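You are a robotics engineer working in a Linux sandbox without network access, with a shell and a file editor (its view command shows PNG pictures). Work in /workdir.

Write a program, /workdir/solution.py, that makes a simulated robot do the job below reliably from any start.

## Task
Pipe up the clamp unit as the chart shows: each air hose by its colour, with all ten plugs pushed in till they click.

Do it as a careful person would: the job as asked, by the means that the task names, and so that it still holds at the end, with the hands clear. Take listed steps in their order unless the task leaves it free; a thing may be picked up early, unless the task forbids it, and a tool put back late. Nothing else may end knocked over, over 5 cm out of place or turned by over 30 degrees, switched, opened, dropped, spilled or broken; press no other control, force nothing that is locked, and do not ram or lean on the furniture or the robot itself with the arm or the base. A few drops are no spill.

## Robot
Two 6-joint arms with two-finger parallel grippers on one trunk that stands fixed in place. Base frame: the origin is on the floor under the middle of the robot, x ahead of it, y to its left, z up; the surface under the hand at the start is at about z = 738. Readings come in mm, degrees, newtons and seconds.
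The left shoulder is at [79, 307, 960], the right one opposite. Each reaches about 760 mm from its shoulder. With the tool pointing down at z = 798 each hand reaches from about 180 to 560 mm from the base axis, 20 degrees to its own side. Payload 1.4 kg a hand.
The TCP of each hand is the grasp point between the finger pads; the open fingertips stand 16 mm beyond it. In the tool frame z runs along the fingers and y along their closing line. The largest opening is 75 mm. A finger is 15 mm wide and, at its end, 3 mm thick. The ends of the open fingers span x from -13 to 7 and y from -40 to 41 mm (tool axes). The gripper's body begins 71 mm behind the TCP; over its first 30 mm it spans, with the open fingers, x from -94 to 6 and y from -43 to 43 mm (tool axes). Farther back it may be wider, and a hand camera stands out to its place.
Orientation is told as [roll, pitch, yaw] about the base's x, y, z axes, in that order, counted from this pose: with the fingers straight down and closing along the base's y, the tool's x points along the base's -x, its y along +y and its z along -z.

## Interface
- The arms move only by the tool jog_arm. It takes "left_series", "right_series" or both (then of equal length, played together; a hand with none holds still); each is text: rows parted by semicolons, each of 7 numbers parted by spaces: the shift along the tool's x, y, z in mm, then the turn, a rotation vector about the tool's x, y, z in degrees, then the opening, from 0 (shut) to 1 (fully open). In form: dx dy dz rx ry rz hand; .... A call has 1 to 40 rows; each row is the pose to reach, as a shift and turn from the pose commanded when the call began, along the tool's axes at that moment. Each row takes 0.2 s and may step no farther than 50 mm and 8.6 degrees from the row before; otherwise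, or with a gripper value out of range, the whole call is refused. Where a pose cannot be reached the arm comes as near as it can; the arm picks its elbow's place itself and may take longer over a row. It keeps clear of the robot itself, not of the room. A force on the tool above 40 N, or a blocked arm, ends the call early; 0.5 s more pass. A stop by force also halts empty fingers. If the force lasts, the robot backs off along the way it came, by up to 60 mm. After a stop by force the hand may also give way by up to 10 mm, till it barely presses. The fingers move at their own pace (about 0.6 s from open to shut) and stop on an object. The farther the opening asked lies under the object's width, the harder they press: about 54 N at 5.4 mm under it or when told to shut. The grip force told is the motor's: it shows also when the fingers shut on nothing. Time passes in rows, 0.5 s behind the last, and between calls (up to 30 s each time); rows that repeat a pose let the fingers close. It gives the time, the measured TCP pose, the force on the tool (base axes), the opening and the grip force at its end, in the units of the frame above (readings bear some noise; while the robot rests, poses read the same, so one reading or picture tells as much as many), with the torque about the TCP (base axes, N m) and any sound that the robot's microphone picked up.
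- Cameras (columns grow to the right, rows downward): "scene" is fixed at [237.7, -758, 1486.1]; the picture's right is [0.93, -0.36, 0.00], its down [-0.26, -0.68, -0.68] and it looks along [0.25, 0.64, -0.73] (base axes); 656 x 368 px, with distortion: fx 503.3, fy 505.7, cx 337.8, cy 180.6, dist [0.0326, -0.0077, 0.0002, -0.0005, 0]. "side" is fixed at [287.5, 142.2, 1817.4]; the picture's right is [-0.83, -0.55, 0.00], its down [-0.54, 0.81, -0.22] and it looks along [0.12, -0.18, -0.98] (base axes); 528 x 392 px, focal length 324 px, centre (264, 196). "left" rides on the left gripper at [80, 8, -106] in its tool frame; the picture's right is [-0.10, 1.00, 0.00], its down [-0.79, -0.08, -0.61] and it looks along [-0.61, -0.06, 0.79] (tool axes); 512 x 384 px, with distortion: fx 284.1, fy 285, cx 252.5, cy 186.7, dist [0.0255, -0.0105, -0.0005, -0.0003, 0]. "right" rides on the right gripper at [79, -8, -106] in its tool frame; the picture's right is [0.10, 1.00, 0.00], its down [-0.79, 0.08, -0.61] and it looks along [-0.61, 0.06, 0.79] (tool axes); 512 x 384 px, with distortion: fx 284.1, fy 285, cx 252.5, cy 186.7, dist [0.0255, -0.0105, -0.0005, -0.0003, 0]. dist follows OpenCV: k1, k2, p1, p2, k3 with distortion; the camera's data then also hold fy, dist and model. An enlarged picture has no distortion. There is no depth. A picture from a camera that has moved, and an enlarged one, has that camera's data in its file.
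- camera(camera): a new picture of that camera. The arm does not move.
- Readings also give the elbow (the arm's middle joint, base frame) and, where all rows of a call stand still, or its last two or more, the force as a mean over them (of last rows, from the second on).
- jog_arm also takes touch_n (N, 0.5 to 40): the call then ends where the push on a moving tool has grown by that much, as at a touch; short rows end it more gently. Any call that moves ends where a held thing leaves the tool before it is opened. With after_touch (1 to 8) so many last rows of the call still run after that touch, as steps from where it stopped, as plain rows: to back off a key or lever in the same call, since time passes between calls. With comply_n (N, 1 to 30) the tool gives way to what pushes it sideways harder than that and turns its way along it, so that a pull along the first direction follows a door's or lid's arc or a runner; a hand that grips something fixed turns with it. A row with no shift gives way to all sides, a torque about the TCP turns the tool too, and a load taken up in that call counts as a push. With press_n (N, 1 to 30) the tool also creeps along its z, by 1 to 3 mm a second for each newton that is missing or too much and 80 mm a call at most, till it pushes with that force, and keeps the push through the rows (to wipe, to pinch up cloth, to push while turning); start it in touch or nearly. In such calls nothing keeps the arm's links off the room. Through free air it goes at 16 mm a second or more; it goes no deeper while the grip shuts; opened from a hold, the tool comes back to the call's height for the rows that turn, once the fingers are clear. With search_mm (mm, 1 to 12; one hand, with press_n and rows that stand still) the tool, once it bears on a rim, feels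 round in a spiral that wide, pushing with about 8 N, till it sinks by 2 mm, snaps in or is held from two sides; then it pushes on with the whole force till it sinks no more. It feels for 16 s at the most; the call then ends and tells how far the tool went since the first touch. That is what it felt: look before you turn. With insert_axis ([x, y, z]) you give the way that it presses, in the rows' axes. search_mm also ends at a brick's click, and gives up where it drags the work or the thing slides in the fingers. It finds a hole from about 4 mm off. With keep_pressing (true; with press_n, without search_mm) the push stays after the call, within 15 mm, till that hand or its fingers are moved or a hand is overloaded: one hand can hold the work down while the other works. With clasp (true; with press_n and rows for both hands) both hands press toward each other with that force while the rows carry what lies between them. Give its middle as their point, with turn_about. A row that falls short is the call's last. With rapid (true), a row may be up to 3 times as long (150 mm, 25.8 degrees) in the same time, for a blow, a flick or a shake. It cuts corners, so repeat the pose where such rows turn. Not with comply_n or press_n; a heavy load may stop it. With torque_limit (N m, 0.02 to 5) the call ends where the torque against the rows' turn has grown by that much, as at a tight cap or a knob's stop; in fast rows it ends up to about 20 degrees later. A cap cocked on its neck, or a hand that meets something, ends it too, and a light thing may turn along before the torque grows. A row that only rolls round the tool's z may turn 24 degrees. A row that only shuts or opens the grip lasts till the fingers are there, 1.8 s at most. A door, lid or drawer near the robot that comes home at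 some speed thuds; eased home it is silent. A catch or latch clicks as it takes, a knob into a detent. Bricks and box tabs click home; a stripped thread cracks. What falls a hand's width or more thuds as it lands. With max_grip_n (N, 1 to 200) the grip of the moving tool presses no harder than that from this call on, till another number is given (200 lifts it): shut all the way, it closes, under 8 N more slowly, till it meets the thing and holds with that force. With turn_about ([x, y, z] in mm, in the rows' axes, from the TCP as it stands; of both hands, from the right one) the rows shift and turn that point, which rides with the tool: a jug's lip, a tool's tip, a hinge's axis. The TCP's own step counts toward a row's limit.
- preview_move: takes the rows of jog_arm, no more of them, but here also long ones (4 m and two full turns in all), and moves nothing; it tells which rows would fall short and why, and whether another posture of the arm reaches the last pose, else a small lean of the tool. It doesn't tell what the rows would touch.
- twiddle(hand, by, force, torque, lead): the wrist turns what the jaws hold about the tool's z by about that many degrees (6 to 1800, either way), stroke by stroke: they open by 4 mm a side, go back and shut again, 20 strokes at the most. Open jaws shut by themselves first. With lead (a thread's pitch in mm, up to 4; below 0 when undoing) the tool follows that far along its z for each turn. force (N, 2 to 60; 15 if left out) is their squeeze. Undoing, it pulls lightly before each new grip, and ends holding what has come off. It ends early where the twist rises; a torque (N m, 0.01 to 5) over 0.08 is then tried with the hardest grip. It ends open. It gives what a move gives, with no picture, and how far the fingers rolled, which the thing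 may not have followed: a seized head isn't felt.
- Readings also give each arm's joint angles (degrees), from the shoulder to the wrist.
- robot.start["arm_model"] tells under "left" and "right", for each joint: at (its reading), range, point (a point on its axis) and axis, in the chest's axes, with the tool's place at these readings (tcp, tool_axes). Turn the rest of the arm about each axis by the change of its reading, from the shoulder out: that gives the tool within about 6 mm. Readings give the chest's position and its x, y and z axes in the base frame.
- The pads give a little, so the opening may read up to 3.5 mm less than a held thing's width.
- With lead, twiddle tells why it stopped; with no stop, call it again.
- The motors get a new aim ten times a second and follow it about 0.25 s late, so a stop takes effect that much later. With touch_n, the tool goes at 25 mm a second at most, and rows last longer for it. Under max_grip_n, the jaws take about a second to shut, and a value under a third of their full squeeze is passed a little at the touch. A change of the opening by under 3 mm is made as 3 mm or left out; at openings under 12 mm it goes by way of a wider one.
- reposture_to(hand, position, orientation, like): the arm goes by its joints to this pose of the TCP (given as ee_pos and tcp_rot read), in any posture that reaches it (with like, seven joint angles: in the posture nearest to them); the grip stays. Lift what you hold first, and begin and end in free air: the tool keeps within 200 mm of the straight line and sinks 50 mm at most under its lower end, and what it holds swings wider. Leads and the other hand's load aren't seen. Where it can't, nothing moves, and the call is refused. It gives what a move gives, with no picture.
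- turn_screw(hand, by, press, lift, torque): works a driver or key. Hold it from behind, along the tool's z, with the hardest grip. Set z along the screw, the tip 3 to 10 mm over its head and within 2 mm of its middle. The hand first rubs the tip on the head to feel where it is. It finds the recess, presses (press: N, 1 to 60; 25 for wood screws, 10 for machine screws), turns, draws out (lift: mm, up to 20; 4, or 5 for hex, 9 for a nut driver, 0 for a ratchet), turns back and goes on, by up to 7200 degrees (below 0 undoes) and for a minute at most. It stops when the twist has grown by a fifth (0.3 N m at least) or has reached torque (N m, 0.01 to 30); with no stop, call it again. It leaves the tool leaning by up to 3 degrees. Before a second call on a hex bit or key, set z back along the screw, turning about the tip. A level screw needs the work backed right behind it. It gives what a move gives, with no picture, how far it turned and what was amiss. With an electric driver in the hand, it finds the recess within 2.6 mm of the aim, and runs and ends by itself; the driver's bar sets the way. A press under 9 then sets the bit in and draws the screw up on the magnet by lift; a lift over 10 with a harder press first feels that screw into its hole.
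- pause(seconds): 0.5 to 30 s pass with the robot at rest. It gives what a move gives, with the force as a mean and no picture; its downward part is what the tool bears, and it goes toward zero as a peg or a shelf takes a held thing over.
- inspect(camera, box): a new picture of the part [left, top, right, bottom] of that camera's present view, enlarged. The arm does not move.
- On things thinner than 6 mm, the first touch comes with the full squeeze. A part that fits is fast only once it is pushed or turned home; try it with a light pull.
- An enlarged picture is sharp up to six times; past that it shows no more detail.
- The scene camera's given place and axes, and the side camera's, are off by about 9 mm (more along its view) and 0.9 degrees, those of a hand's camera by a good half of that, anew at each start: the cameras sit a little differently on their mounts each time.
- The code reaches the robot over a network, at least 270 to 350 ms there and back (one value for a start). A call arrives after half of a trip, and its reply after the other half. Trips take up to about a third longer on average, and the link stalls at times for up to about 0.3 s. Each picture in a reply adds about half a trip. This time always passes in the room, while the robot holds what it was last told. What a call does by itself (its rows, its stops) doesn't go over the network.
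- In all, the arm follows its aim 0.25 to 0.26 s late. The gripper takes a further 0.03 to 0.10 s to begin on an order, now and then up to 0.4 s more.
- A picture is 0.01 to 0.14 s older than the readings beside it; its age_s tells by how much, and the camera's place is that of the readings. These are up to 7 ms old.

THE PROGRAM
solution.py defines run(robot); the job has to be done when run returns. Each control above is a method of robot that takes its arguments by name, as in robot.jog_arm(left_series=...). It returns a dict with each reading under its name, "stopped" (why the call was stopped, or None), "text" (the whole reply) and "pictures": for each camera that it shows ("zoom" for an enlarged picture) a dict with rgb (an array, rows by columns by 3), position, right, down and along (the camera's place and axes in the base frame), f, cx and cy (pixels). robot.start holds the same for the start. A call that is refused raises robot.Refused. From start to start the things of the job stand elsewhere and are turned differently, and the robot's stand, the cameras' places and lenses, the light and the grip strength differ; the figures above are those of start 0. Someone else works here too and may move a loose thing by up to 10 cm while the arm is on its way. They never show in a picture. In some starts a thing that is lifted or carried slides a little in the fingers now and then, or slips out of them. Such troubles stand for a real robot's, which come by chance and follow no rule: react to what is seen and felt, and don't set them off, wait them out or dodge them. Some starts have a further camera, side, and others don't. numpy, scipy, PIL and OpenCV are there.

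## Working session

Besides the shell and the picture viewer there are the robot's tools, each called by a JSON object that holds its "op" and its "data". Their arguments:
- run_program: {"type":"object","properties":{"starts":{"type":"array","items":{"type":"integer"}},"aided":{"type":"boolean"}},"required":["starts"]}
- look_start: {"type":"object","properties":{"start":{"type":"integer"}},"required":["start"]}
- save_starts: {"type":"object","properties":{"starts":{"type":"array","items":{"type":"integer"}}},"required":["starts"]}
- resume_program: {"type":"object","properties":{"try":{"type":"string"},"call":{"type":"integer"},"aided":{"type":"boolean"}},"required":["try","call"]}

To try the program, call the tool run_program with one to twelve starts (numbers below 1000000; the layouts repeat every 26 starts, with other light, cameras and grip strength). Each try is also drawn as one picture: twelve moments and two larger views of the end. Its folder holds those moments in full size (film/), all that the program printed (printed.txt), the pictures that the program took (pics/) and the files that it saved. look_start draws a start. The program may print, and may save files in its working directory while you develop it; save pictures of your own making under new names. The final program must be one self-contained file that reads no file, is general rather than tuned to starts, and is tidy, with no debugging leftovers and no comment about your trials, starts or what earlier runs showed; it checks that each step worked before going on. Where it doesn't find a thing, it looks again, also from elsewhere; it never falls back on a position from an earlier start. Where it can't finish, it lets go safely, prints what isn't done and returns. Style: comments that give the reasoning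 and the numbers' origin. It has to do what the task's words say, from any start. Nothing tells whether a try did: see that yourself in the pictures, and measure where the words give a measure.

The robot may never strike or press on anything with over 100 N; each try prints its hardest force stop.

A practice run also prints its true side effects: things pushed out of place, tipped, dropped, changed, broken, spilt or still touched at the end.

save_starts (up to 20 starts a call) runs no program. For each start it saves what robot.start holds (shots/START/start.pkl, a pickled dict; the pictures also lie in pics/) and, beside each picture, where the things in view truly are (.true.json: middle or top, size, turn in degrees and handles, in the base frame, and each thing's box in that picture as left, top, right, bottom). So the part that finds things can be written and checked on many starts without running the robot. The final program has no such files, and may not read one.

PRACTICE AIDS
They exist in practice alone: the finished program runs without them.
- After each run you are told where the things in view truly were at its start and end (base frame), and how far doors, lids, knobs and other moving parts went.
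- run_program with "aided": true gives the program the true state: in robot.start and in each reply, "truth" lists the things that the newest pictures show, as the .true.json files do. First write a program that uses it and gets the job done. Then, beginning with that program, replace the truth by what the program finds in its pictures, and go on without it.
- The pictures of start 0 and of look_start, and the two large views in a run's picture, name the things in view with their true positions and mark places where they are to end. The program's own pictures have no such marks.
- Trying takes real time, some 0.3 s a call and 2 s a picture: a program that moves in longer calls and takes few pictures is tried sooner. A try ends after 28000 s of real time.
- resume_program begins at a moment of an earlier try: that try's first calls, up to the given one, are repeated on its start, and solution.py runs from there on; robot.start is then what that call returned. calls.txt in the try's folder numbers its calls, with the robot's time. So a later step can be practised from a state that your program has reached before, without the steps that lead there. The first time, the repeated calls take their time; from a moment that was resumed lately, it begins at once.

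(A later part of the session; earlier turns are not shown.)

```bash
cd /workdir; cat src/a_head.py src/e_arm.py; cat dev/sol_full.py; cat dev/util.py dev/ed.py dev/tr.sh dev/sum.py dev/t_plan.py
```

```text
"""Pipe up the clamp unit: five air hoses, ten push-in plugs.

Each arm first calibrates its joints and its hand camera against the labels and
port holes of the unit. All further work is done in the unit's own frame. A plug
is taken from the side, so that the hand camera sees its nipple in profile; it is
measured in the fingers, set into its port by eye and pushed until it snaps in.

Lengths are in mm, angles in degrees and forces in N, unless a comment says otherwise.
"""
import contextlib
import copy
import functools
import itertools

import cv2
import numpy as np
from scipy.linalg import block_diag
from scipy.optimize import least_squares
from scipy.spatial.transform import Rotation

# ---------------------------------------------------------------------------
# The unit. Its frame has the origin on the table under port P, x away from the
# robot, y to the left and z up. The sizes were measured by photogrammetry.
# ---------------------------------------------------------------------------
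PORTS = {"1": (0, 92), "2": (0, 46), "P": (0, 0), "3": (0, -46), "4": (0, -92),
         "CLAMP A": (75, 235), "CLAMP B": (75, 135), "OUT": (87, 35),
         "FEED A": (75, -135), "FEED B": (75, -235)}
PORT_TOP, BLOCK_TOP, PLATE_TOP = 38.3, 25.1, 4.1
KNOB = (82, -36, 35.6)

# What the chart says, the port of the back row first.
CHART = {"black": ("OUT", "P"), "red": ("CLAMP B", "2"), "blue": ("CLAMP A", "1"),
         "yellow": ("FEED A", "3"), "green": ("FEED B", "4")}

# White labels: centre, then half the size along x and y.
LABELS = ([((-27, y, BLOCK_TOP), (8.5, 8)) for y in (92, 46, 0, -46, -92)]
          + [((52.5, y, BLOCK_TOP), (8.5, 8)) for y in (235, 135, -135, -235)]
          + [((64.5, 35, BLOCK_TOP), (8.5, 15))]
          + [((17, y, PLATE_TOP), (10, 35)) for y in (195, -195)])
HOLE_RADIUS = 4.3

UP = np.array([0.0, 0.0, 1.0])


def port_top(name):
    return np.array([*PORTS[name], PORT_TOP])


# ---------------------------------------------------------------------------
# Small geometry. Everything takes stacks of vectors or matrices as well.
# ---------------------------------------------------------------------------
def norm(v):
    return np.linalg.norm(v, axis=-1)


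def unit(v):
    v = np.asarray(v, float)
    return v / np.maximum(norm(v), 1e-9)[..., None]


def apply(R, v):
    return np.einsum("...ij,...j->...i", R, v)


def turn(vector):
    """Rotation matrix of a rotation vector in degrees."""
    vector = np.asarray(vector, float)
    flat = Rotation.from_rotvec(vector.reshape(-1, 3), degrees=True).as_matrix()
    return flat.reshape(vector.shape + (3,))


def turn_vector(R):
    return Rotation.from_matrix(R).as_rotvec(degrees=True)


def about(axis, angle):
    """Rotation matrix about the coordinate axis 0, 1 or 2; the angle is in radians."""
    c, s = np.cos(angle), np.sin(angle)
    i, j = (axis + 1) % 3, (axis + 2) % 3
    R = np.zeros(np.shape(angle) + (3, 3))
    R[..., axis, axis] = 1
    R[..., i, i], R[..., i, j], R[..., j, i], R[..., j, j] = c, -s, s, c
    return R


def angle_between(a, b):
    return np.degrees(np.arccos(np.clip(np.sum(unit(a) * unit(b), -1), -1, 1)))


def grid(*axes):
    """All combinations of the given values, one flat array for each axis."""
    return [a.ravel().astype(float) for a in np.meshgrid(*axes, indexing="ij")]


# ---------------------------------------------------------------------------
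# An arm: its calibration and its motion.
# ---------------------------------------------------------------------------
class Trouble(Exception):
    """A step did not work out; the caller looks again and tries another way."""


class Calibration:
    """Ties an arm's joint readings and its camera to the unit's frame.

    The spreads and the droop below come from one common fit to many such calibrations."""

    # What is fitted, each with its spread: the unit's place and turn, the joints' zeros,
    # and the camera's shift and turn on its mount.
    SPREAD = np.r_[300, 300, 15, 0.3, 0.25, 60, 0.01, 0.2, 0.25, 2.2, 1.4, 1.8, 4.5, 4.5, 4.5, 0.3, 0.4, 0.1]
    MIDDLE, LEAN = np.array([350.0, 0, 738]), turn([0, 1, 0])      # the table, as the readings have it
    DROOP_PER_TORQUE = np.array([0, 0.035, 0.025, 0.05, 0.25, 0])
    SLACK = np.array([0, 0.32, 0.06, 0.29, 0.08, 0])               # taken up by the arm's weight
    PLAY = np.array([0.19, 0.09, 0.12, 0.28, 0.3, 0.21])           # left to chance at each stop

    def __init__(self, sign, camera_place, camera_axes):
        self.sign, self.nominal = sign, (camera_place, camera_axes)
        self.sightings = []
        self.use(np.zeros(len(self.SPREAD)))

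    def use(self, x):
        self.x = x
        self.origin, self.axes = self.MIDDLE + x[:3], self.LEAN @ turn([*x[3:5], 0]) @ turn(x[5] * UP)
        self.camera_place = self.nominal[0] + x[12:15]
        self.camera_axes = turn(x[15:18]) @ self.nominal[1]

    def place_unit(self, in_base, in_unit):
        """Set the unit's place roughly from one view that is posed in both frames."""
        axes = in_base.R @ in_unit.R.T
        sight = axes @ -in_unit.p
        origin = in_base.p + sight * (self.MIDDLE[2] - in_base.p[2]) / sight[2]
        self.use(np.r_[origin - self.MIDDLE, 0, 0, np.degrees(np.arctan2(axes[1, 0], axes[0, 0])), self.x[6:]])

    def joint_error(self, q):
        torque = gravity_torque(self.sign, q)
        return self.x[6:12] + self.DROOP_PER_TORQUE * torque + self.SLACK * np.tanh(torque / 0.2)

    def to_unit(self, points):
        return (points - self.origin) @ self.axes

    def shoulder(self):
        return self.to_unit(BASE_AXIS * [1, self.sign, 1])

    def tool(self, q):
        p, R, _, _ = forward(self.sign, q + self.joint_error(q))
        return self.to_unit(p), self.axes.T @ R

    def camera(self, q):
        p, R = self.tool(q)
        return p + R @ self.camera_place, R @ self.camera_axes

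    def joints(self, p, R):
        """The readings at which the tool truly has this pose."""
        q = inverse(self.sign, p @ self.axes.T + self.origin, self.axes @ R)
        return q - self.joint_error(q - self.x[6:12])

    def add(self, q, view, points, pixels):
        """Take in that these points of the unit were seen at these pixels, and fit anew."""
        # A mark is found to 0.15 pixels; the play of the joints moves all marks of a view together.
        nudged = np.array([view.moved(*self.camera(q + nudge)).project(points).ravel()
                           for nudge in [np.zeros(6), *np.diag(self.PLAY)]])
        play = nudged[1:] - nudged[0]
        weight = np.linalg.inv(np.linalg.cholesky(0.15 ** 2 * np.eye(pixels.size) + play.T @ play))
        self.sightings.append((q, view, points, pixels, weight))
        self.fit()
        errors = [norm(miss).mean() for miss in self.misses()]
        if len(errors) > 4 and max(errors) > 8:     # play accounts for 4 pixels at most: the marks were mixed up
            del self.sightings[int(np.argmax(errors))]
            self.fit()

    def misses(self):
        cameras = self.camera(np.array([sighting[0] for sighting in self.sightings]))
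        return [view.moved(p, R).project(marks) - seen
                for (_, view, marks, seen, _), p, R in zip(self.sightings, *cameras)]

    def fit(self):
        def residual(x):
            self.use(x)
            weighted = [sighting[-1] @ miss.ravel() for sighting, miss in zip(self.sightings, self.misses())]
            return np.concatenate([*weighted, x / self.SPREAD])

        x = least_squares(residual, self.x, x_scale=self.SPREAD, max_nfev=10).x
        self.use(least_squares(residual, x, x_scale=self.SPREAD, loss="soft_l1", f_scale=2.5, max_nfev=15).x)


# Measured on the arms: a joint's torque in N m for each degree that the command leads it, the
# leads at which friction lets it turn backwards and forwards, and how exactly it then stops.
STIFFNESS = np.radians([80, 80, 80, 10, 10, 10])
LEADS = np.array([[-0.3, -1.65, -1.1, -0.95, -0.8, -0.7], [0.3, 1.2, 0.65, 1.05, 0.95, 0.7]])
SCATTER = np.array([0.1, 0.2, 0.25, 0.2, 0.15, 0.15])
RUN_UP = 0.8                                        # a joint that breaks loose jumps by about half of this
FULL_OPENING = 75.0


class Arm:
    """Drives one arm by joint angles and keeps track of the pose last commanded."""

    def __init__(self, robot, side, sounds):
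        self.robot, self.side, self.sounds = robot, side, sounds
        self.sign = 1 if side == "right" else -1
        self.read(robot.start)
        self.camera = Camera(robot, side)
        p, R = forward(self.sign, self.q)[:2]
        self.model = Calibration(self.sign, (self.camera.p - p) @ R, R.T @ self.camera.R)
        self.opening = min(self.width, FULL_OPENING)
        self.leads = LEADS.copy()
        self.resync()

    def read(self, reply):
        # The third joint angle is a dummy. The others are rounded, which the TCP's place makes up for.
        told = np.delete(np.array(reply[self.side + "_joint angles"], float), 2)
        rest = reply[self.side + "_ee_pos"] - forward(self.sign, told)[0]
        self.q = told + np.degrees(rest @ np.linalg.pinv(levers(self.sign, told, np.zeros(3)), 0.1))
        self.width = reply[self.side + "_grip_width"]
        self.force = np.array(reply[self.side + "_wrist_force"], float)
        self.sounds.update(sound for sound in ("snap", "pop") if sound in str(reply.get("heard")))

    def resync(self):
        """Rows count from the commanded pose, which is never told: so command the present one."""
        self.command = self.q.copy()
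        p, R = forward(self.sign, self.command)[:2]
        angles = Rotation.from_matrix(R @ TOOL_DOWN).as_euler("xyz", degrees=True)
        try:
            self.read(self.robot.reposture_to(hand=self.side, position=p.tolist(), orientation=angles.tolist(),
                                              like=np.insert(self.command, 2, 0).tolist()))
        except self.robot.Refused:
            pass                                    # then the measured pose is the best guess

    def pose(self):
        return self.model.tool(self.q)

    def series(self, commands):
        p0, R0 = forward(self.sign, self.command)[:2]
        p, R = forward(self.sign, np.array(commands))[:2]
        rows = np.c_[(p - p0) @ R0, turn_vector(R0.T @ R), np.full(len(p), self.opening / FULL_OPENING)]
        return {self.side + "_series": "; ".join(" ".join("%.3f" % value for value in row) for row in rows)}

    def play(self, commands, **options):
        """Send one row for each set of joint angles. False if the robot cut them short."""
        for first in range(0, len(commands), 40):
            part = commands[first:first + 40]
            try:
                reply = self.robot.jog_arm(**self.series(part), **options)
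            except self.robot.Refused:
                return False
            self.read(reply)
            self.command = part[-1]
            if reply["stopped"] or "out of reach" in reply["text"]:
                self.resync()
                return False
        return True

    def spaced(self, waypoints, pace=1.0):
        """Rows through the waypoints, each within the 50 mm and 8.6 degrees that a row may take."""
        rows, last = [], self.command
        for q in waypoints:
            p, R = forward(self.sign, np.linspace(last, q, 11))[:2]
            steps = max(norm(np.diff(p, axis=0)).max() / 45,
                        norm(turn_vector(R[1:] @ R[:-1].transpose(0, 2, 1))).max() / 8)
            rows += list(np.linspace(last, q, int(10 * steps / pace) + 2)[1:])
            last = q
        return rows

    def lead(self, way=0.0):
        """The leads that turn the joints this way (-1 or 1), or leave them to their friction (0)."""
        return self.leads.mean(0) + way * (self.leads[1] - self.leads[0]) / 2

    def move(self, waypoints, pace=1.0):
        """Go through joint waypoints, and wait three rows for the joints to come to rest."""
        commands, last = [], self.q
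        for q in waypoints:
            lead = self.lead(0.9 * np.clip((q - last) / 0.3, -1, 1))
            commands += [last + 0.05 * (q - last) + lead, q + lead]
            last = q
        return self.play(self.spaced(commands, pace) + 3 * commands[-1:])

    def creep(self, turns, free=True):
        """Turn some joints by a little. One that has less than RUN_UP to go first backs off upwards."""
        downwards = np.where(levers(self.sign, self.q, np.zeros(3))[:, 2] > 1, -1, 1)
        short = (abs(turns) < RUN_UP) & (turns != 0)
        way = np.where(short, downwards, np.sign(turns))
        goal = self.q + turns
        start = np.where(short, goal - way * RUN_UP, self.q)
        back = 2 * [start + self.lead(-way * short)]
        forth = list(np.linspace(start, goal, 4) + self.lead(way))
        if self.play(self.spaced(back + forth) + 3 * forth[-1:]) and free:
            self.leads += 0.4 * np.clip(goal - self.q, -0.5, 0.5) * [way < 0, way > 0]
            self.leads = np.clip(self.leads, LEADS - 0.6, LEADS + 0.6)

    def sweeps(self, point):
        """For a degree of each joint: the shift of this point of the tool, then its turn, in the unit's frame."""
        axes = forward(self.sign, self.q)[3]
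        return np.c_[np.radians(levers(self.sign, self.q, point)) @ self.model.axes, axes @ self.model.axes]

    def steer(self, point, change, gauges):
        """Shift and turn the tool about a point of it, using those few joints that will leave the least error.

        Each row of gauges is a direction of change divided by the error that can be borne in it."""
        effect, wanted = self.sweeps(point) @ gauges.T, gauges @ change
        options = []
        for used in itertools.product((0, 1), repeat=6):
            part = effect * np.c_[list(used)]
            turns = np.linalg.solve(part @ part.T + 0.01 * np.eye(6), part @ wanted) * used
            error = np.sum((turns @ part - wanted) ** 2) + np.sum((SCATTER[:, None] * part) ** 2) + 0.01 * turns @ turns
            options.append((error, turns))
        self.creep(min(options[1:], key=lambda option: option[0])[1])

    def grip(self, opening, lead=0.0, **options):
        self.opening = opening
        return self.play(self.spaced(5 * [self.q + lead + self.lead(np.clip(4 * lead, -1, 1))]), **options)

    def photo(self, target=None, span=None):
        self.camera.p, self.camera.R = self.model.camera(self.q)
        return self.camera.photo(target, span)


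import sys;sys.path.insert(0,'/workdir/dev')
import harness,core
def run(robot):harness.guard(robot,lambda r,k:core.run(r),3300)
from core import *
import pickle,sys,json,glob,time
sys.path.insert(0,'/workdir')
from mont import mont
np.set_printoptions(precision=1,suppress=True,linewidth=200)
def asview(c):
    K=np.array([[c['f'],0,c['cx']-.5],[0,c.get('fy',c['f']),c['cy']-.5],[0,0,1]]);K2=K.copy();K2[1,1]=c['f']
    rgb=cv2.undistort(c['rgb'],K,np.array(c['dist'],float),None,K2) if 'dist' in c else c['rgb']
    return View(rgb,c['f'],K[:2,2],np.array(c['position'],float),np.c_[c['right'],c['down'],c['along']])
def bgr(v):return v.rgb[:,:,::-1].copy()
def line(im,v,a,b,col=(0,255,255),s=1):
    P=np.linspace(a,b,20);P=P[((P-v.p)@v.R[:,2])>30]
    if len(P)>1:cv2.polylines(im,[np.round(((v.project(P)+.5)*s-.5)*8).astype(np.int32)],False,col,1,cv2.LINE_AA,3)
def box(im,v,lo,hi,col=(0,255,255),s=1):
    C=np.array(list(itertools.product(*zip(lo,hi))),float)
    for a,b in itertools.combinations(C,2):
        if (a!=b).sum()==1:line(im,v,a,b,col,s)
def load(run):
    PH,K=pickle.load(open(glob.glob(f'/workdir/runs/{run}/log.pkl')[0],'rb'))
    F=sorted(glob.glob(f'/workdir/runs/{run}/pics/*_zoom.png'),key=lambda f:int(f.split('/')[-1].split('_')[0]))
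    for p,f in zip(PH,F):p['file']=f
    return PH,K
def runs(pat):return [p.split('/')[-1] for p in sorted(glob.glob('/workdir/runs/'+pat))]
def reposed(ph,keep):return ph['view'].moved(*keep[ph['side']].camera(ph['q']))
def draw(im,v,p,R,edges=None,col=(255,0,255),s=1):
    P=np.transpose((edges or plug_edges)((v.p-p)@R),(1,0,2))[0]
    for u in v.project(p+P@R.T):cv2.circle(im,tuple(np.round(((u+.5)*s-.5)*8).astype(int).tolist()),8,col,-1,cv2.LINE_AA,3)
def crop(im,v,p,half=32,out=200):
    u=v.project(p);h=half*v.f/norm(p-v.p);k=out/2/h
    return cv2.warpAffine(im,np.array([[k,0,out/2-k*u[0]],[0,k,out/2-k*u[1]]]),(out,out),flags=cv2.INTER_LINEAR)
def label(im,t):
    for i,l in enumerate(t.split('\n')):
        cv2.putText(im,l,(2,11+12*i),0,.38,(0,0,0),2,cv2.LINE_AA);cv2.putText(im,l,(2,11+12*i),0,.38,(255,255,255),1,cv2.LINE_AA)
    return im
def sheet(ims,cols,f='/workdir/v/a.png'):
    ims=list(ims);ims+=[ims[0]*0]*(-len(ims)%cols)
    cv2.imwrite(f,np.vstack([np.hstack(ims[i:i+cols]) for i in range(0,len(ims),cols)]))
def plot(series,xr,yr,size=(300,220),title=''):
    im=np.full((size[1],size[0],3),255,np.uint8)
    T=lambda x,y:np.round(np.c_[(np.asarray(x)-xr[0])/(xr[1]-xr[0])*size[0],(yr[1]-np.asarray(y))/(yr[1]-yr[0])*size[1]]).astype(np.int32)
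    for r,ax in((xr,0),(yr,1)):
        st=10**np.floor(np.log10((r[1]-r[0])/2))
        for g in np.arange(np.ceil(r[0]/st),r[1]/st)*st:cv2.polylines(im,[T(*([[g,g],yr] if ax==0 else [xr,[g,g]]))],False,(120,)*3 if abs(g)<1e-9 else (220,)*3)
    for x,y,c,l in series:
        if l:cv2.polylines(im,[T(x,y)],False,c,1,cv2.LINE_AA)
        else:[cv2.circle(im,tuple(u.tolist()),2,c,-1) for u in T(x,y)]
    cv2.rectangle(im,(0,0),size,(0,0,0));cv2.putText(im,title,(3,12),0,.4,(0,0,0));return im
class Fake:
    leads=LEADS;lead=Arm.lead
    def __init__(s,side,model,q=PARKINGS[0]):s.side=side;s.sign=1 if side=='right' else -1;s.model=model;s.q=q;s.opening=s.width=32
def thaw(K,i):
    job=Job.__new__(Job);d=K['jobs'][i];job.__dict__.update(d)
    job.arms=[Fake(s,K[s],q) for s,q,w in d['armstate']];job.workers=[a for a,x in zip(job.arms,d['armstate']) if x[2]];return job
def pic(run,ph):
    v=ph['view'];v.tints={};v.rgb=cv2.imread(ph['file'])[:,:,::-1].copy();return v
def shown(run,PH,i,s=1,fits=True):
    ph=PH[i];v=pic(run,ph);im=cv2.resize(bgr(v),None,fx=s,fy=s,interpolation=cv2.INTER_AREA if s<1 else cv2.INTER_CUBIC);t='%s #%d c%d %s'%(run[9:],i,ph['call'],ph['tag'][:22])
    for kind,vp,vR,p,R,sc,c in ph['fits']:
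        if fits:draw(im,v.moved(vp,vR),p,R,port_edges if kind=='port' else None,s=s)
        t+='\n%s %.2f'%(c or kind,sc)
    return label(im,t)
import os
if os.path.exists('/workdir/v/a.png'):os.remove('/workdir/v/a.png')
import copy
_K=None
def fakejob(x,y,z,yaw):
    global _K
    if _K is None:_K=load('019_start0')[1]
    job=Job.__new__(Job);job.arms=[Fake(s,copy.copy(_K[s])) for s in('left','right')];job.workers=job.arms
    for a in job.arms:a.model.use(np.r_[np.array([x,y,z-(x-350)*.0175])-a.model.MIDDLE,0,0,yaw,np.zeros(12)])
    job.loose={c:[] for c in CHART};job.seated=set();job.curves={};job.setbacks=[];return job
import re,glob
def path(k):return glob.glob('/workdir/src/%s_*.py'%k)[0]
def sub(k,a,b):
    f=path(k);s=open(f).read();assert s.count(a)==1,(f,a,s.count(a));open(f,'w').write(s.replace(a,b))
def fun(k,name,new):
    f=path(k);L=open(f).read().split('\n')
    I=[i for i,l in enumerate(L) if re.match(r' *(def|class) %s\b'%name,l)];assert len(I)==1,(name,I)
    i=I[0];ind=len(L[i])-len(L[i].lstrip());j=i+1
    while j<len(L) and (not L[j].strip() or len(L[j])-len(L[j].lstrip())>ind):j+=1
    k=j
    while not L[k-1].strip():k-=1
    L[i:(k if new.strip() else j)]=new.strip('\n').rstrip().split('\n') if new.strip() else []
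    open(f,'w').write('\n'.join(L))
#!/bin/bash
# tr.sh RUN start from to [exclude-regex]
awk -v a=$3 -v b=$4 '$1>=a && $1<=b' /workdir/runs/$1_start$2/trace.txt | grep -v "${5:-XXXX}" | sed 's/  */ /g; s/\. / /g; s/\.\]/]/g; s/\[ /[/g' | cut -c1-${W:-170}
import sys,glob,re
for d in sorted(glob.glob('/workdir/runs/'+sys.argv[1]),key=lambda d:int(d.split('start')[1])):
    o=[]
    for l in open(d+'/trace.txt'):
        if "'snap'" in l and '##' not in l:o.append('OK')
        if '##' not in l:continue
        n=l.split()[0];t=l.split('##')[1].strip()
        for a,b in((r'taking the (\w+) hose to port (.*) with the (\w).*',r'| %s \1>\2:\3'%n),(r'drawing the (\w+) hose nearer with the (\w).*',r'| %s rake \1:\2'%n),(r'the \w+ plug |the ',''),(r"!call (\d+) jog_arm \{'stopped': 'stopped in row \d+ \(\w+ hand\): (.{22}).*",r'STOP\1(\2)'),(r"!call (\d+) \w+ \{'heard': '(.*)'\}",r'\2@\1'),('CLAMP ','C'),('FEED ','F')):t=re.sub(a,b,t)
        o.append(t[:60])
    print(d.split('/')[-1],' '.join(o),'\n')
from util import *
# t_plan.py RUN start:call ...   what would be chosen now
ims=[];S=2.2
for a in sys.argv[2:]:
    s,n=a.split(':');run='%s_start%s'%(sys.argv[1],s);PH,K=load(run);i=next(i for i,j in enumerate(K['jobs']) if j['n']>=int(n));job=thaw(K,i);job.shifted=[]
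    v=pic(run,[p for p in PH if p['tag'].startswith('survey') and p['call']<=job.n][-1]);ly=[c for c in CHART if len(job.loose[c])==2]
    job.burdens={c:[u for u in ly if u!=c and c in ly and lies_under(v,c,*((*job.loose[e],job.curves[e]) for e in(c,u)))] for c in CHART}
    im=np.ascontiguousarray(v.top_view(v.rgb,np.array([170,0,5.]),(215,420),S)[0][::-1,::-1,::-1]);U=lambda P:np.round(np.c_[(420-P[:,1])/S,(385-P[:,0])/S]).astype(np.int32)
    done=frozenset(c for c in CHART if set(CHART[c])<=job.seated);t=time.time();cr={c[:3]:round(job.crowding(c,done)) for c in CHART if c not in done};t1=time.time();o=job.choose()
    print(a,cr,'%.1f+%.1fs'%(t1-t,time.time()-t1),end=' ')
    if o:
        g=getattr(o,'grasp',o);print(type(o).__name__,o.colour,o.arm.side,'%.0f/%.0f'%(o.cost,g.cost),g.q.reshape(-1,6)[0].round())
        cv2.circle(im,tuple(U(g.place[None])[0].tolist()),7,(255,0,255))
        if isinstance(o,Shift):cv2.polylines(im,[U(g.hold.out_of(*o.arm.model.tool(o.q)).at(np.array([0,SPAN])))],False,(255,0,255))
        if isinstance(o,Rake):cv2.polylines(im,[U(o.arm.model.tool(o.q)[0])],False,(255,255,0))
    else:print(None)
    ims.append(label(im,a+' '+' '.join('%s/%s'%(u[:3],c[:3]) for c in CHART for u in job.burdens[c])))
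sheet(ims,4)
```

```bash
cd /workdir; cat src/f_world.py
```

```text
# ---------------------------------------------------------------------------
# What stands in the way, and paths round it.
# ---------------------------------------------------------------------------
# Boxes in the unit's frame, as lowest and highest corner.
FIXTURES = np.array([
    [[-95, -405, -300], [700, 1500, 0]],            # the tables
    [[-50, -295, 0], [118, 295, PLATE_TOP]],
    [[-40, -146, 0], [20, 146, BLOCK_TOP]],         # manifold and its coils
    [[54, -58, 0], [108, 58, BLOCK_TOP]],           # regulator
    [[42, 118, 0], [95, 280, BLOCK_TOP]],           # clamp cylinder
    [[42, -280, 0], [95, -118, BLOCK_TOP]],         # feed cylinder
    [[-900, -1200, -300], [700, -590, 110]],        # the lathe to the right: bed
    [[300, -1200, -300], [900, -490, 420]],         # and headstock
    [[55, 475, 0], [300, 900, 55]],                 # parts on the table to the left
    [[300, 560, 0], [700, 1100, 300]],              # and their chart
], float)
CHART_FOOT, CHART_NORMAL, CHART_HALF_WIDTH, CHART_HEIGHT = 345.0, unit([-0.83, 0, 0.56]), 225.0, 265.0
# The robot's own deck and trunk, in the base frame.
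OWN_BODY = np.array([[[-300, -427, 792], [150, 427, 851]], [[-300, -100, 792], [-15, 100, 1600]]], float)
BODY_GAP = 14.0                                     # the robot refuses to come nearer to itself


def hand_balls(opening):
    """Balls (x, y, z, radius) that fill the hand, in the tool frame; carved from pictures of it.

    A finger is a triangular plate, whose long back edge runs beside the hose of a held plug."""
    balls = [(-44, 0, -115, 30), (-74, 0, -104, 17), (-82, 0, -80, 12), (-6, 0, -80, 12),
             (5, 0, -123, 8), (25, 0, -123, 8), (45, 0, -123, 8), (63, 0, -123, 8)]     # with the camera's stalk
    for side in (-1, 1):
        balls += [(x, side * (opening / 2 + r - 1.5), z, r) for x, z, r in (
            (-3, -30, 10), (2, -5, 6.5), (4, 13, 3), (-3.5, 13, 3), (-12.5, 6, 3.5), (-22, -2.5, 5),
            (-32, -13, 6.5), (-43, -24.5, 8), (-56, -36.5, 10), (-71, -49, 11.5), (-83, -60, 13))]
        balls += [(x, side * 31, z, 12) for x, z in ((-6, -62), (-44, -62), (-6, -82), (-82, -80))]
    return np.array(balls, float)


def box_distance(points, boxes):
    outside = np.maximum(boxes[..., 0, :] - points, points - boxes[..., 1, :])
    return norm(np.maximum(outside, 0)) + np.minimum(outside.max(-1), 0)


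def ball_distance(points, balls):
    """From each point to the nearest of the balls."""
    if len(balls) == 0:
        return np.full(points.shape[:-1], 1e3)
    flat, centres = points.reshape(-1, 3).astype(np.float32), balls[:, :3].astype(np.float32)
    squares = (flat ** 2).sum(1)[:, None] - 2 * flat @ centres.T + (centres ** 2).sum(1)
    return (np.sqrt(np.maximum(squares, 0)) - balls[:, 3].astype(np.float32)).min(1).reshape(points.shape[:-1])


def as_balls(points, radius):
    points = np.reshape(points, (-1, 3))
    return np.c_[points, np.full(len(points), radius)]


def arm_balls(arm, q, opening):
    """Centres (base frame) and radii of balls that fill the arm from the elbow on."""
    p, R, points, axes = forward(arm.sign, q)
    elbow, wrist, knuckle = (points[..., i, :] for i in (2, 3, 4))
    camera = arm.model.camera_place - 13 * arm.model.camera_axes[:, 2]
    hand = np.vstack([hand_balls(opening), [*camera, 17]])
    links = [(knuckle, 36), (knuckle - 58 * arm.sign * axes[..., 4, :], 40), (wrist, 48), (elbow, 55)]
    links += [(wrist + k * (elbow - wrist), 45) for k in (0.25, 0.5, 0.75)]
    centres = np.concatenate([p[..., None, :] + hand[:, :3] @ np.swapaxes(R, -1, -2),
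                              np.stack([centre for centre, _ in links], -2)], -2)
    return centres, np.r_[hand[:, 3], [radius for _, radius in links]]


def self_clearance(arm, q, opening=30.0):
    """How far a commanded posture is from those that the robot refuses, in mm; 3 mm count as a degree."""
    centres, radii = arm_balls(arm, q, opening)
    post = np.hypot(centres[..., 0] - BASE_AXIS[0], abs(centres[..., 1]) + BASE_AXIS[1]) - 45
    post = np.maximum(post, centres[..., 2] - 1010)
    body = (np.minimum(box_distance(centres[..., None, :], OWN_BODY).min(-1), post) - radii).min(-1) - BODY_GAP
    return np.minimum(body, 3 * np.minimum(q - JOINT_LOW, JOINT_HIGH - q).min(-1))


def fixture_distance(points):
    chart = np.maximum((points - [CHART_FOOT, 0, 0]) @ CHART_NORMAL,
                       np.maximum(abs(points[..., 1]) - CHART_HALF_WIDTH, points[..., 2] - CHART_HEIGHT))
    boxes = box_distance(points.astype(np.float32)[..., None, :], FIXTURES.astype(np.float32)).min(-1)
    return np.minimum(boxes, chart)


class Obstacles:
    """The surroundings of one arm. Hard things must be kept clear of; soft ones (hoses) should be."""

    def __init__(self, arm, other, hard, arches, strangers, own, setbacks):
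        self.arm, self.setbacks = arm, setbacks
        centres, radii = arm_balls(other, other.q, FULL_OPENING)
        upper_arm = np.linspace(*forward(other.sign, other.q)[2][1:3], 4)
        self.hard = np.vstack([as_balls([port_top(name) - 9 * UP for name in PORTS], 11),
                               as_balls(KNOB - 14 * UP, 18),
                               np.c_[arm.model.to_unit(centres), radii + 30][radii > 8],
                               as_balls(arm.model.to_unit(np.vstack([upper_arm, centres[radii < 5]])), 60), *hard])
        self.arches = as_balls(arches, HOSE_RADIUS)                     # finished hoses, in which the hand could catch
        self.strangers = np.vstack([np.zeros((0, 4)), *strangers])      # the hoses other than the one in hand
        self.soft = np.vstack([self.strangers, *own])

    def without_own(self):
        """The same, once the hose in hand has been lifted away."""
        then = copy.copy(self)
        then.soft = self.strangers
        return then

    def balls(self, q, opening, load=None):
        """Centres and radii of the arm's balls in each posture. load holds further ones in the tool frame."""
        model = self.arm.model
        centres, radii = arm_balls(self.arm, q + model.joint_error(q), opening)
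        if load is None:
            return model.to_unit(centres), radii
        p, R = model.tool(q)
        carried = p[..., None, :] + load[:, :3] @ np.swapaxes(R, -1, -2)
        return np.concatenate([model.to_unit(centres), carried], -2), np.r_[radii, load[:, 3]]

    def ball_gaps(self, centres, radii):
        """From each ball to the hard things, to the soft ones and to the arches."""
        hard = np.minimum(fixture_distance(centres), ball_distance(centres, self.hard))
        return np.array([hard, ball_distance(centres, self.soft), ball_distance(centres, self.arches)]) - radii

    def gaps(self, q, opening, load=None):
        return self.ball_gaps(*self.balls(q, opening, load)).min(-1)

    def unease(self, q, opening):
        """A cost for working in each posture: from tight room, a hidden plug and joints near their stops."""
        cost = np.full(len(q), np.inf)
        valid = in_range(q, 2.5)
        q = q[valid]
        centres, radii = self.balls(q, opening, as_balls(np.linspace(self.arm.model.camera_place, 0, 9)[1:-1], 0))
        gaps, solid = self.ball_gaps(centres, radii), radii > 0
        hard, soft, arches = gaps[..., solid]
        in_sight = gaps[..., ~solid].min((0, 2))
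        firmness = np.interp((centres[..., 2] - radii)[:, solid], (20, 80), (15, 3))    # a hose in the air gives way
        bulk = np.interp(radii[solid], (5, 12), (0.1, 1))               # the fingertips are steered by eye
        own = self_clearance(self.arm, q, opening)
        cost[valid] = ((np.maximum(0, 10 - hard) ** 2 @ bulk) / 8 + 1e3 * np.maximum(0, -hard.min(1))
                       + np.clip(3 - soft, 0, 20).sum(1) + (firmness * np.clip(-soft, 0, 30)).max(1)
                       + np.minimum(0, arches.min(1)) ** 2 + 3 * np.clip(7 - in_sight, 0, 12)
                       + (np.maximum(0, 12 - np.minimum(q - JOINT_LOW, JOINT_HIGH - q)) ** 2).sum(1) / 5
                       + np.maximum(0, 25 - own) ** 2 / 20 + 1e3 * np.maximum(0, 5 - own))
        return cost

    def nearly(self, p, R):
        """An easy posture in free air that comes near this pose."""
        noise = np.random.default_rng(0).normal(size=(1200, 6)) * np.linspace(0, 3, 1200)[:, None]
        q = self.arm.model.joints(p + 30 * noise[:, :3], turn(10 * noise[:, 3:]) @ R)
        cost = self.unease(q, OPENING) + 5 * norm(noise) ** 2
        if cost.min() > IMPOSSIBLE:
            raise Trouble("no room for the %s arm to lift the hose" % self.arm.side)
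        return q[cost.argmin()]

    def bad_luck(self, places, sides):
        """A cost for coming at places from these sides, if that has gone wrong before."""
        return sum((norm(where - places) < 25) * (20 + 40 * np.exp(-(angle_between(sides, side) / 20) ** 2))
                   for arm, where, side in self.setbacks if arm is self.arm)

    def step_out(self, opening):
        """A posture 40 mm on, on the straight way that best leads the hand out from among the hoses, and that way."""
        rng = np.random.default_rng(len(self.setbacks))
        p, R = self.arm.pose()
        ways, turns = unit(rng.normal(size=(400, 3)) + UP), rng.normal(size=(400, 3)) / 12
        lengths = np.array([8, 16, 28, 40, 55, 70, 90])[:, None, None]
        q = self.arm.model.joints(p + lengths * ways, turn(lengths * turns) @ R)
        cost = self.unease(q.reshape(-1, 6), opening).reshape(len(lengths), -1)
        cost = (cost[:4].sum(0) + np.minimum(cost[4:], 300).sum(0) / 2 + 60 * norm(turns) - 30 * ways[:, 2]
                + 8 * self.bad_luck(p, ways))
        return (q[3, cost.argmin()], ways[cost.argmin()]) if np.isfinite(cost.min()) else (None, None)

    def path(self, start, goal, opening, load=None, extra_cost=None):
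        """Joint waypoints from start to goal, the straight way bent at two places as needed."""
        arm, rng = self.arm, np.random.default_rng(len(self.setbacks))
        p, R = arm.model.tool(np.linspace(start, goal, 4))
        blend = np.stack([np.interp(1.5 - 1.5 * np.cos(np.linspace(0, np.pi, 34)), range(4), row) for row in np.eye(4)], 1)

        def judge(bends):
            corners = np.concatenate([np.broadcast_to(start, (len(bends), 1, 6)), bends,
                                      np.broadcast_to(goal, (len(bends), 1, 6))], 1)
            q = blend @ corners
            hard, soft, arches = self.gaps(q, opening, load)
            own = self_clearance(arm, q, opening)
            places, axes = arm.model.tool(q)
            steps = norm(np.diff(places, axis=1)) + 1.5 * abs(np.diff(q, axis=1)).max(-1)
            # Friction takes the hand up to 20 mm off its path, so that much room is wanted.
            crowding = (np.maximum(0, 28 - hard) ** 2 / 25 + np.maximum(0, 22 - soft) ** 2 / 60
                        + np.maximum(0, 12 - arches) ** 2 / 5 + np.maximum(0, 18 - own) ** 2 / 20)
            if extra_cost is not None:
                crowding = crowding + extra_cost(places, axes)
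            cost = (steps * (1 + (crowding[:, 1:] + crowding[:, :-1]) / 2)).sum(1)
            breach = sum(np.maximum(0, min(least, gap[0, [0, -1]].min() - leeway) - gap.min(1))
                         for gap, least, leeway in ((hard, 8, 1), (arches, -2, 4), (own, 4, 1)))
            return cost + 1e4 * (breach > 0) + 1e3 * breach, breach, cost / steps.sum(1).clip(1)

        straight = np.linspace(start, goal, 4)[1:3]
        _, breach, excess = judge(straight[None])
        if breach[0] == 0 and excess[0] < 1.2:
            return [goal]
        seeds = [straight] + [arm.model.joints(p[pair] + lift * UP, R[pair])
                              for lift in (0, 40, 90, 150) for pair in ([1, 2], [0, 3], [0, 2], [1, 3])]
        bends = np.array([seed for seed in seeds if np.isfinite(seed).all()])
        for scatter in (14, 10, 7, 5, 3):
            best = bends[np.argsort(judge(bends)[0])[:5]]
            noise = rng.normal(size=(9, *best.shape)) * 0.6 + rng.normal(size=(9, len(best), 1, 6)) * 0.8
            bends = np.concatenate([best, *(best + scatter * noise * [0.6, 0.7, 0.9, 1.3, 1.3, 1.3])])
        cost, breach, _ = judge(bends)
        if breach[cost.argmin()] > 0:
            raise Trouble("no free way for the %s arm" % arm.side)
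        return [*bends[cost.argmin()], goal]


def in_range(q, margin):
    return np.all((q > JOINT_LOW + margin) & (q < JOINT_HIGH - margin), -1)


def viewpoints(obstacles, target, distances):
    """Free postures with the target in the part of the picture above the fingers, and their sight lines."""
    model = obstacles.arm.model
    roll, pitch, yaw, distance = grid(range(-45, 46, 15), range(-60, 46, 15), range(-180, 180, 20), distances)
    R = Rotation.from_euler("xyz", np.c_[roll, pitch, yaw], degrees=True).as_matrix() @ TOOL_DOWN
    sight = R @ model.camera_axes @ unit([0, -0.35, 1])
    q = model.joints(target - distance[:, None] * sight - R @ model.camera_place, R)
    keep = in_range(q, 5) & (sight[:, 2] < -0.3)
    q, sight = q[keep], sight[keep]
    hard, soft, _ = obstacles.gaps(q, 10.0)
    keep = (hard > 30) & (soft > 15) & (self_clearance(obstacles.arm, q) > 14)
    return q[keep], sight[keep]


def count_marks(arm, q):
    """How many of the unit's marks the hand camera would see well from each posture."""
    marks = np.array([centre for centre, _ in LABELS] + [port_top(name) for name in PORTS])
    p, R = arm.model.camera(q)
    sight = unit(marks - p[:, None])
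    local = sight @ R
    right, down = np.moveaxis(local[..., :2] / np.maximum(local[..., 2:], 0.01), -1, 0)
    clear_of_hand = down < np.minimum(0.3, 1.3 * abs(right) - 0.25)
    return np.sum((abs(right) < 0.78) & (down > -0.55) & clear_of_hand & (sight[..., 2] < -0.55), 1)


def hose_curve(a, b):
    """Points along the hose between two plugs: a Bezier curve of the hose's length."""
    t = np.linspace(0, 1, 41)[:, None]
    handle = np.linspace(10, 300, 30)[:, None, None]
    curves = (a.at(HOSE_END) * (1 + 2 * t) * (1 - t) ** 2 + b.at(HOSE_END) * (3 - 2 * t) * t ** 2
              + 3 * handle * t * (1 - t) * (a.axis * (1 - t) + b.axis * t))
    curves[..., 2] = np.maximum(curves[..., 2], HOSE_RADIUS)
    return curves[abs(norm(np.diff(curves, axis=1)).sum(1) - HOSE_LENGTH).argmin()]


def trace_hose(view, colour, curve):
    """Shift the points of a guessed curve sideways onto the smoothest line of the hose's colour."""
    offsets = np.arange(-60, 61, 2.0)
    points = curve[:, None] + offsets[:, None] * unit(np.cross(UP, np.gradient(curve, axis=0)))[:, None]
    pixels = view.project(points)
    gain = lookup(blur(tint(view, colour), 1), pixels) * view.shows(pixels) - abs(offsets) / 600
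    bends = (offsets[:, None] - offsets) ** 2 / 80
    total, links = -offsets ** 2 / 20, []
    for row in gain[1:]:
        links.append((total - bends).argmax(1))
        total = (total - bends).max(1) + row
    chosen = [(total - offsets ** 2 / 20).argmax()]
    for link in links[::-1]:
        chosen.append(link[chosen[-1]])
    return points[np.arange(len(curve)), chosen[::-1]]


def lies_under(view, colour, hose, other):
    """Whether a hose loses its colour where the other crosses it. Each is given by its two plugs and its curve."""
    def middle_line(a, b, curve, start):
        corners = np.vstack([a.at(np.linspace(start, HOSE_END, 6)), curve, b.at(np.linspace(HOSE_END, start, 6))])
        return view.project(np.linspace(corners[:-1], corners[1:], 8).reshape(-1, 3))

    line, across = middle_line(*hose, BODY + 3), middle_line(*other, TIP)
    crossing = line[norm(line[:, None] - across).min(1) < 2 * view.f / norm(hose[0].p - view.p)]
    return len(crossing) > 0 and np.percentile(lookup(tint(view, colour), crossing), 30) < 0.5


def plug_balls(plug):
    return np.c_[plug.at(np.array([-21, -6, 1, 8, 20])), [4, 9, 9, 9, 5]]


def seated_plug(colour, port):
    return Plug(colour, port_top(port) - COLLAR * UP, np.eye(3))
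```

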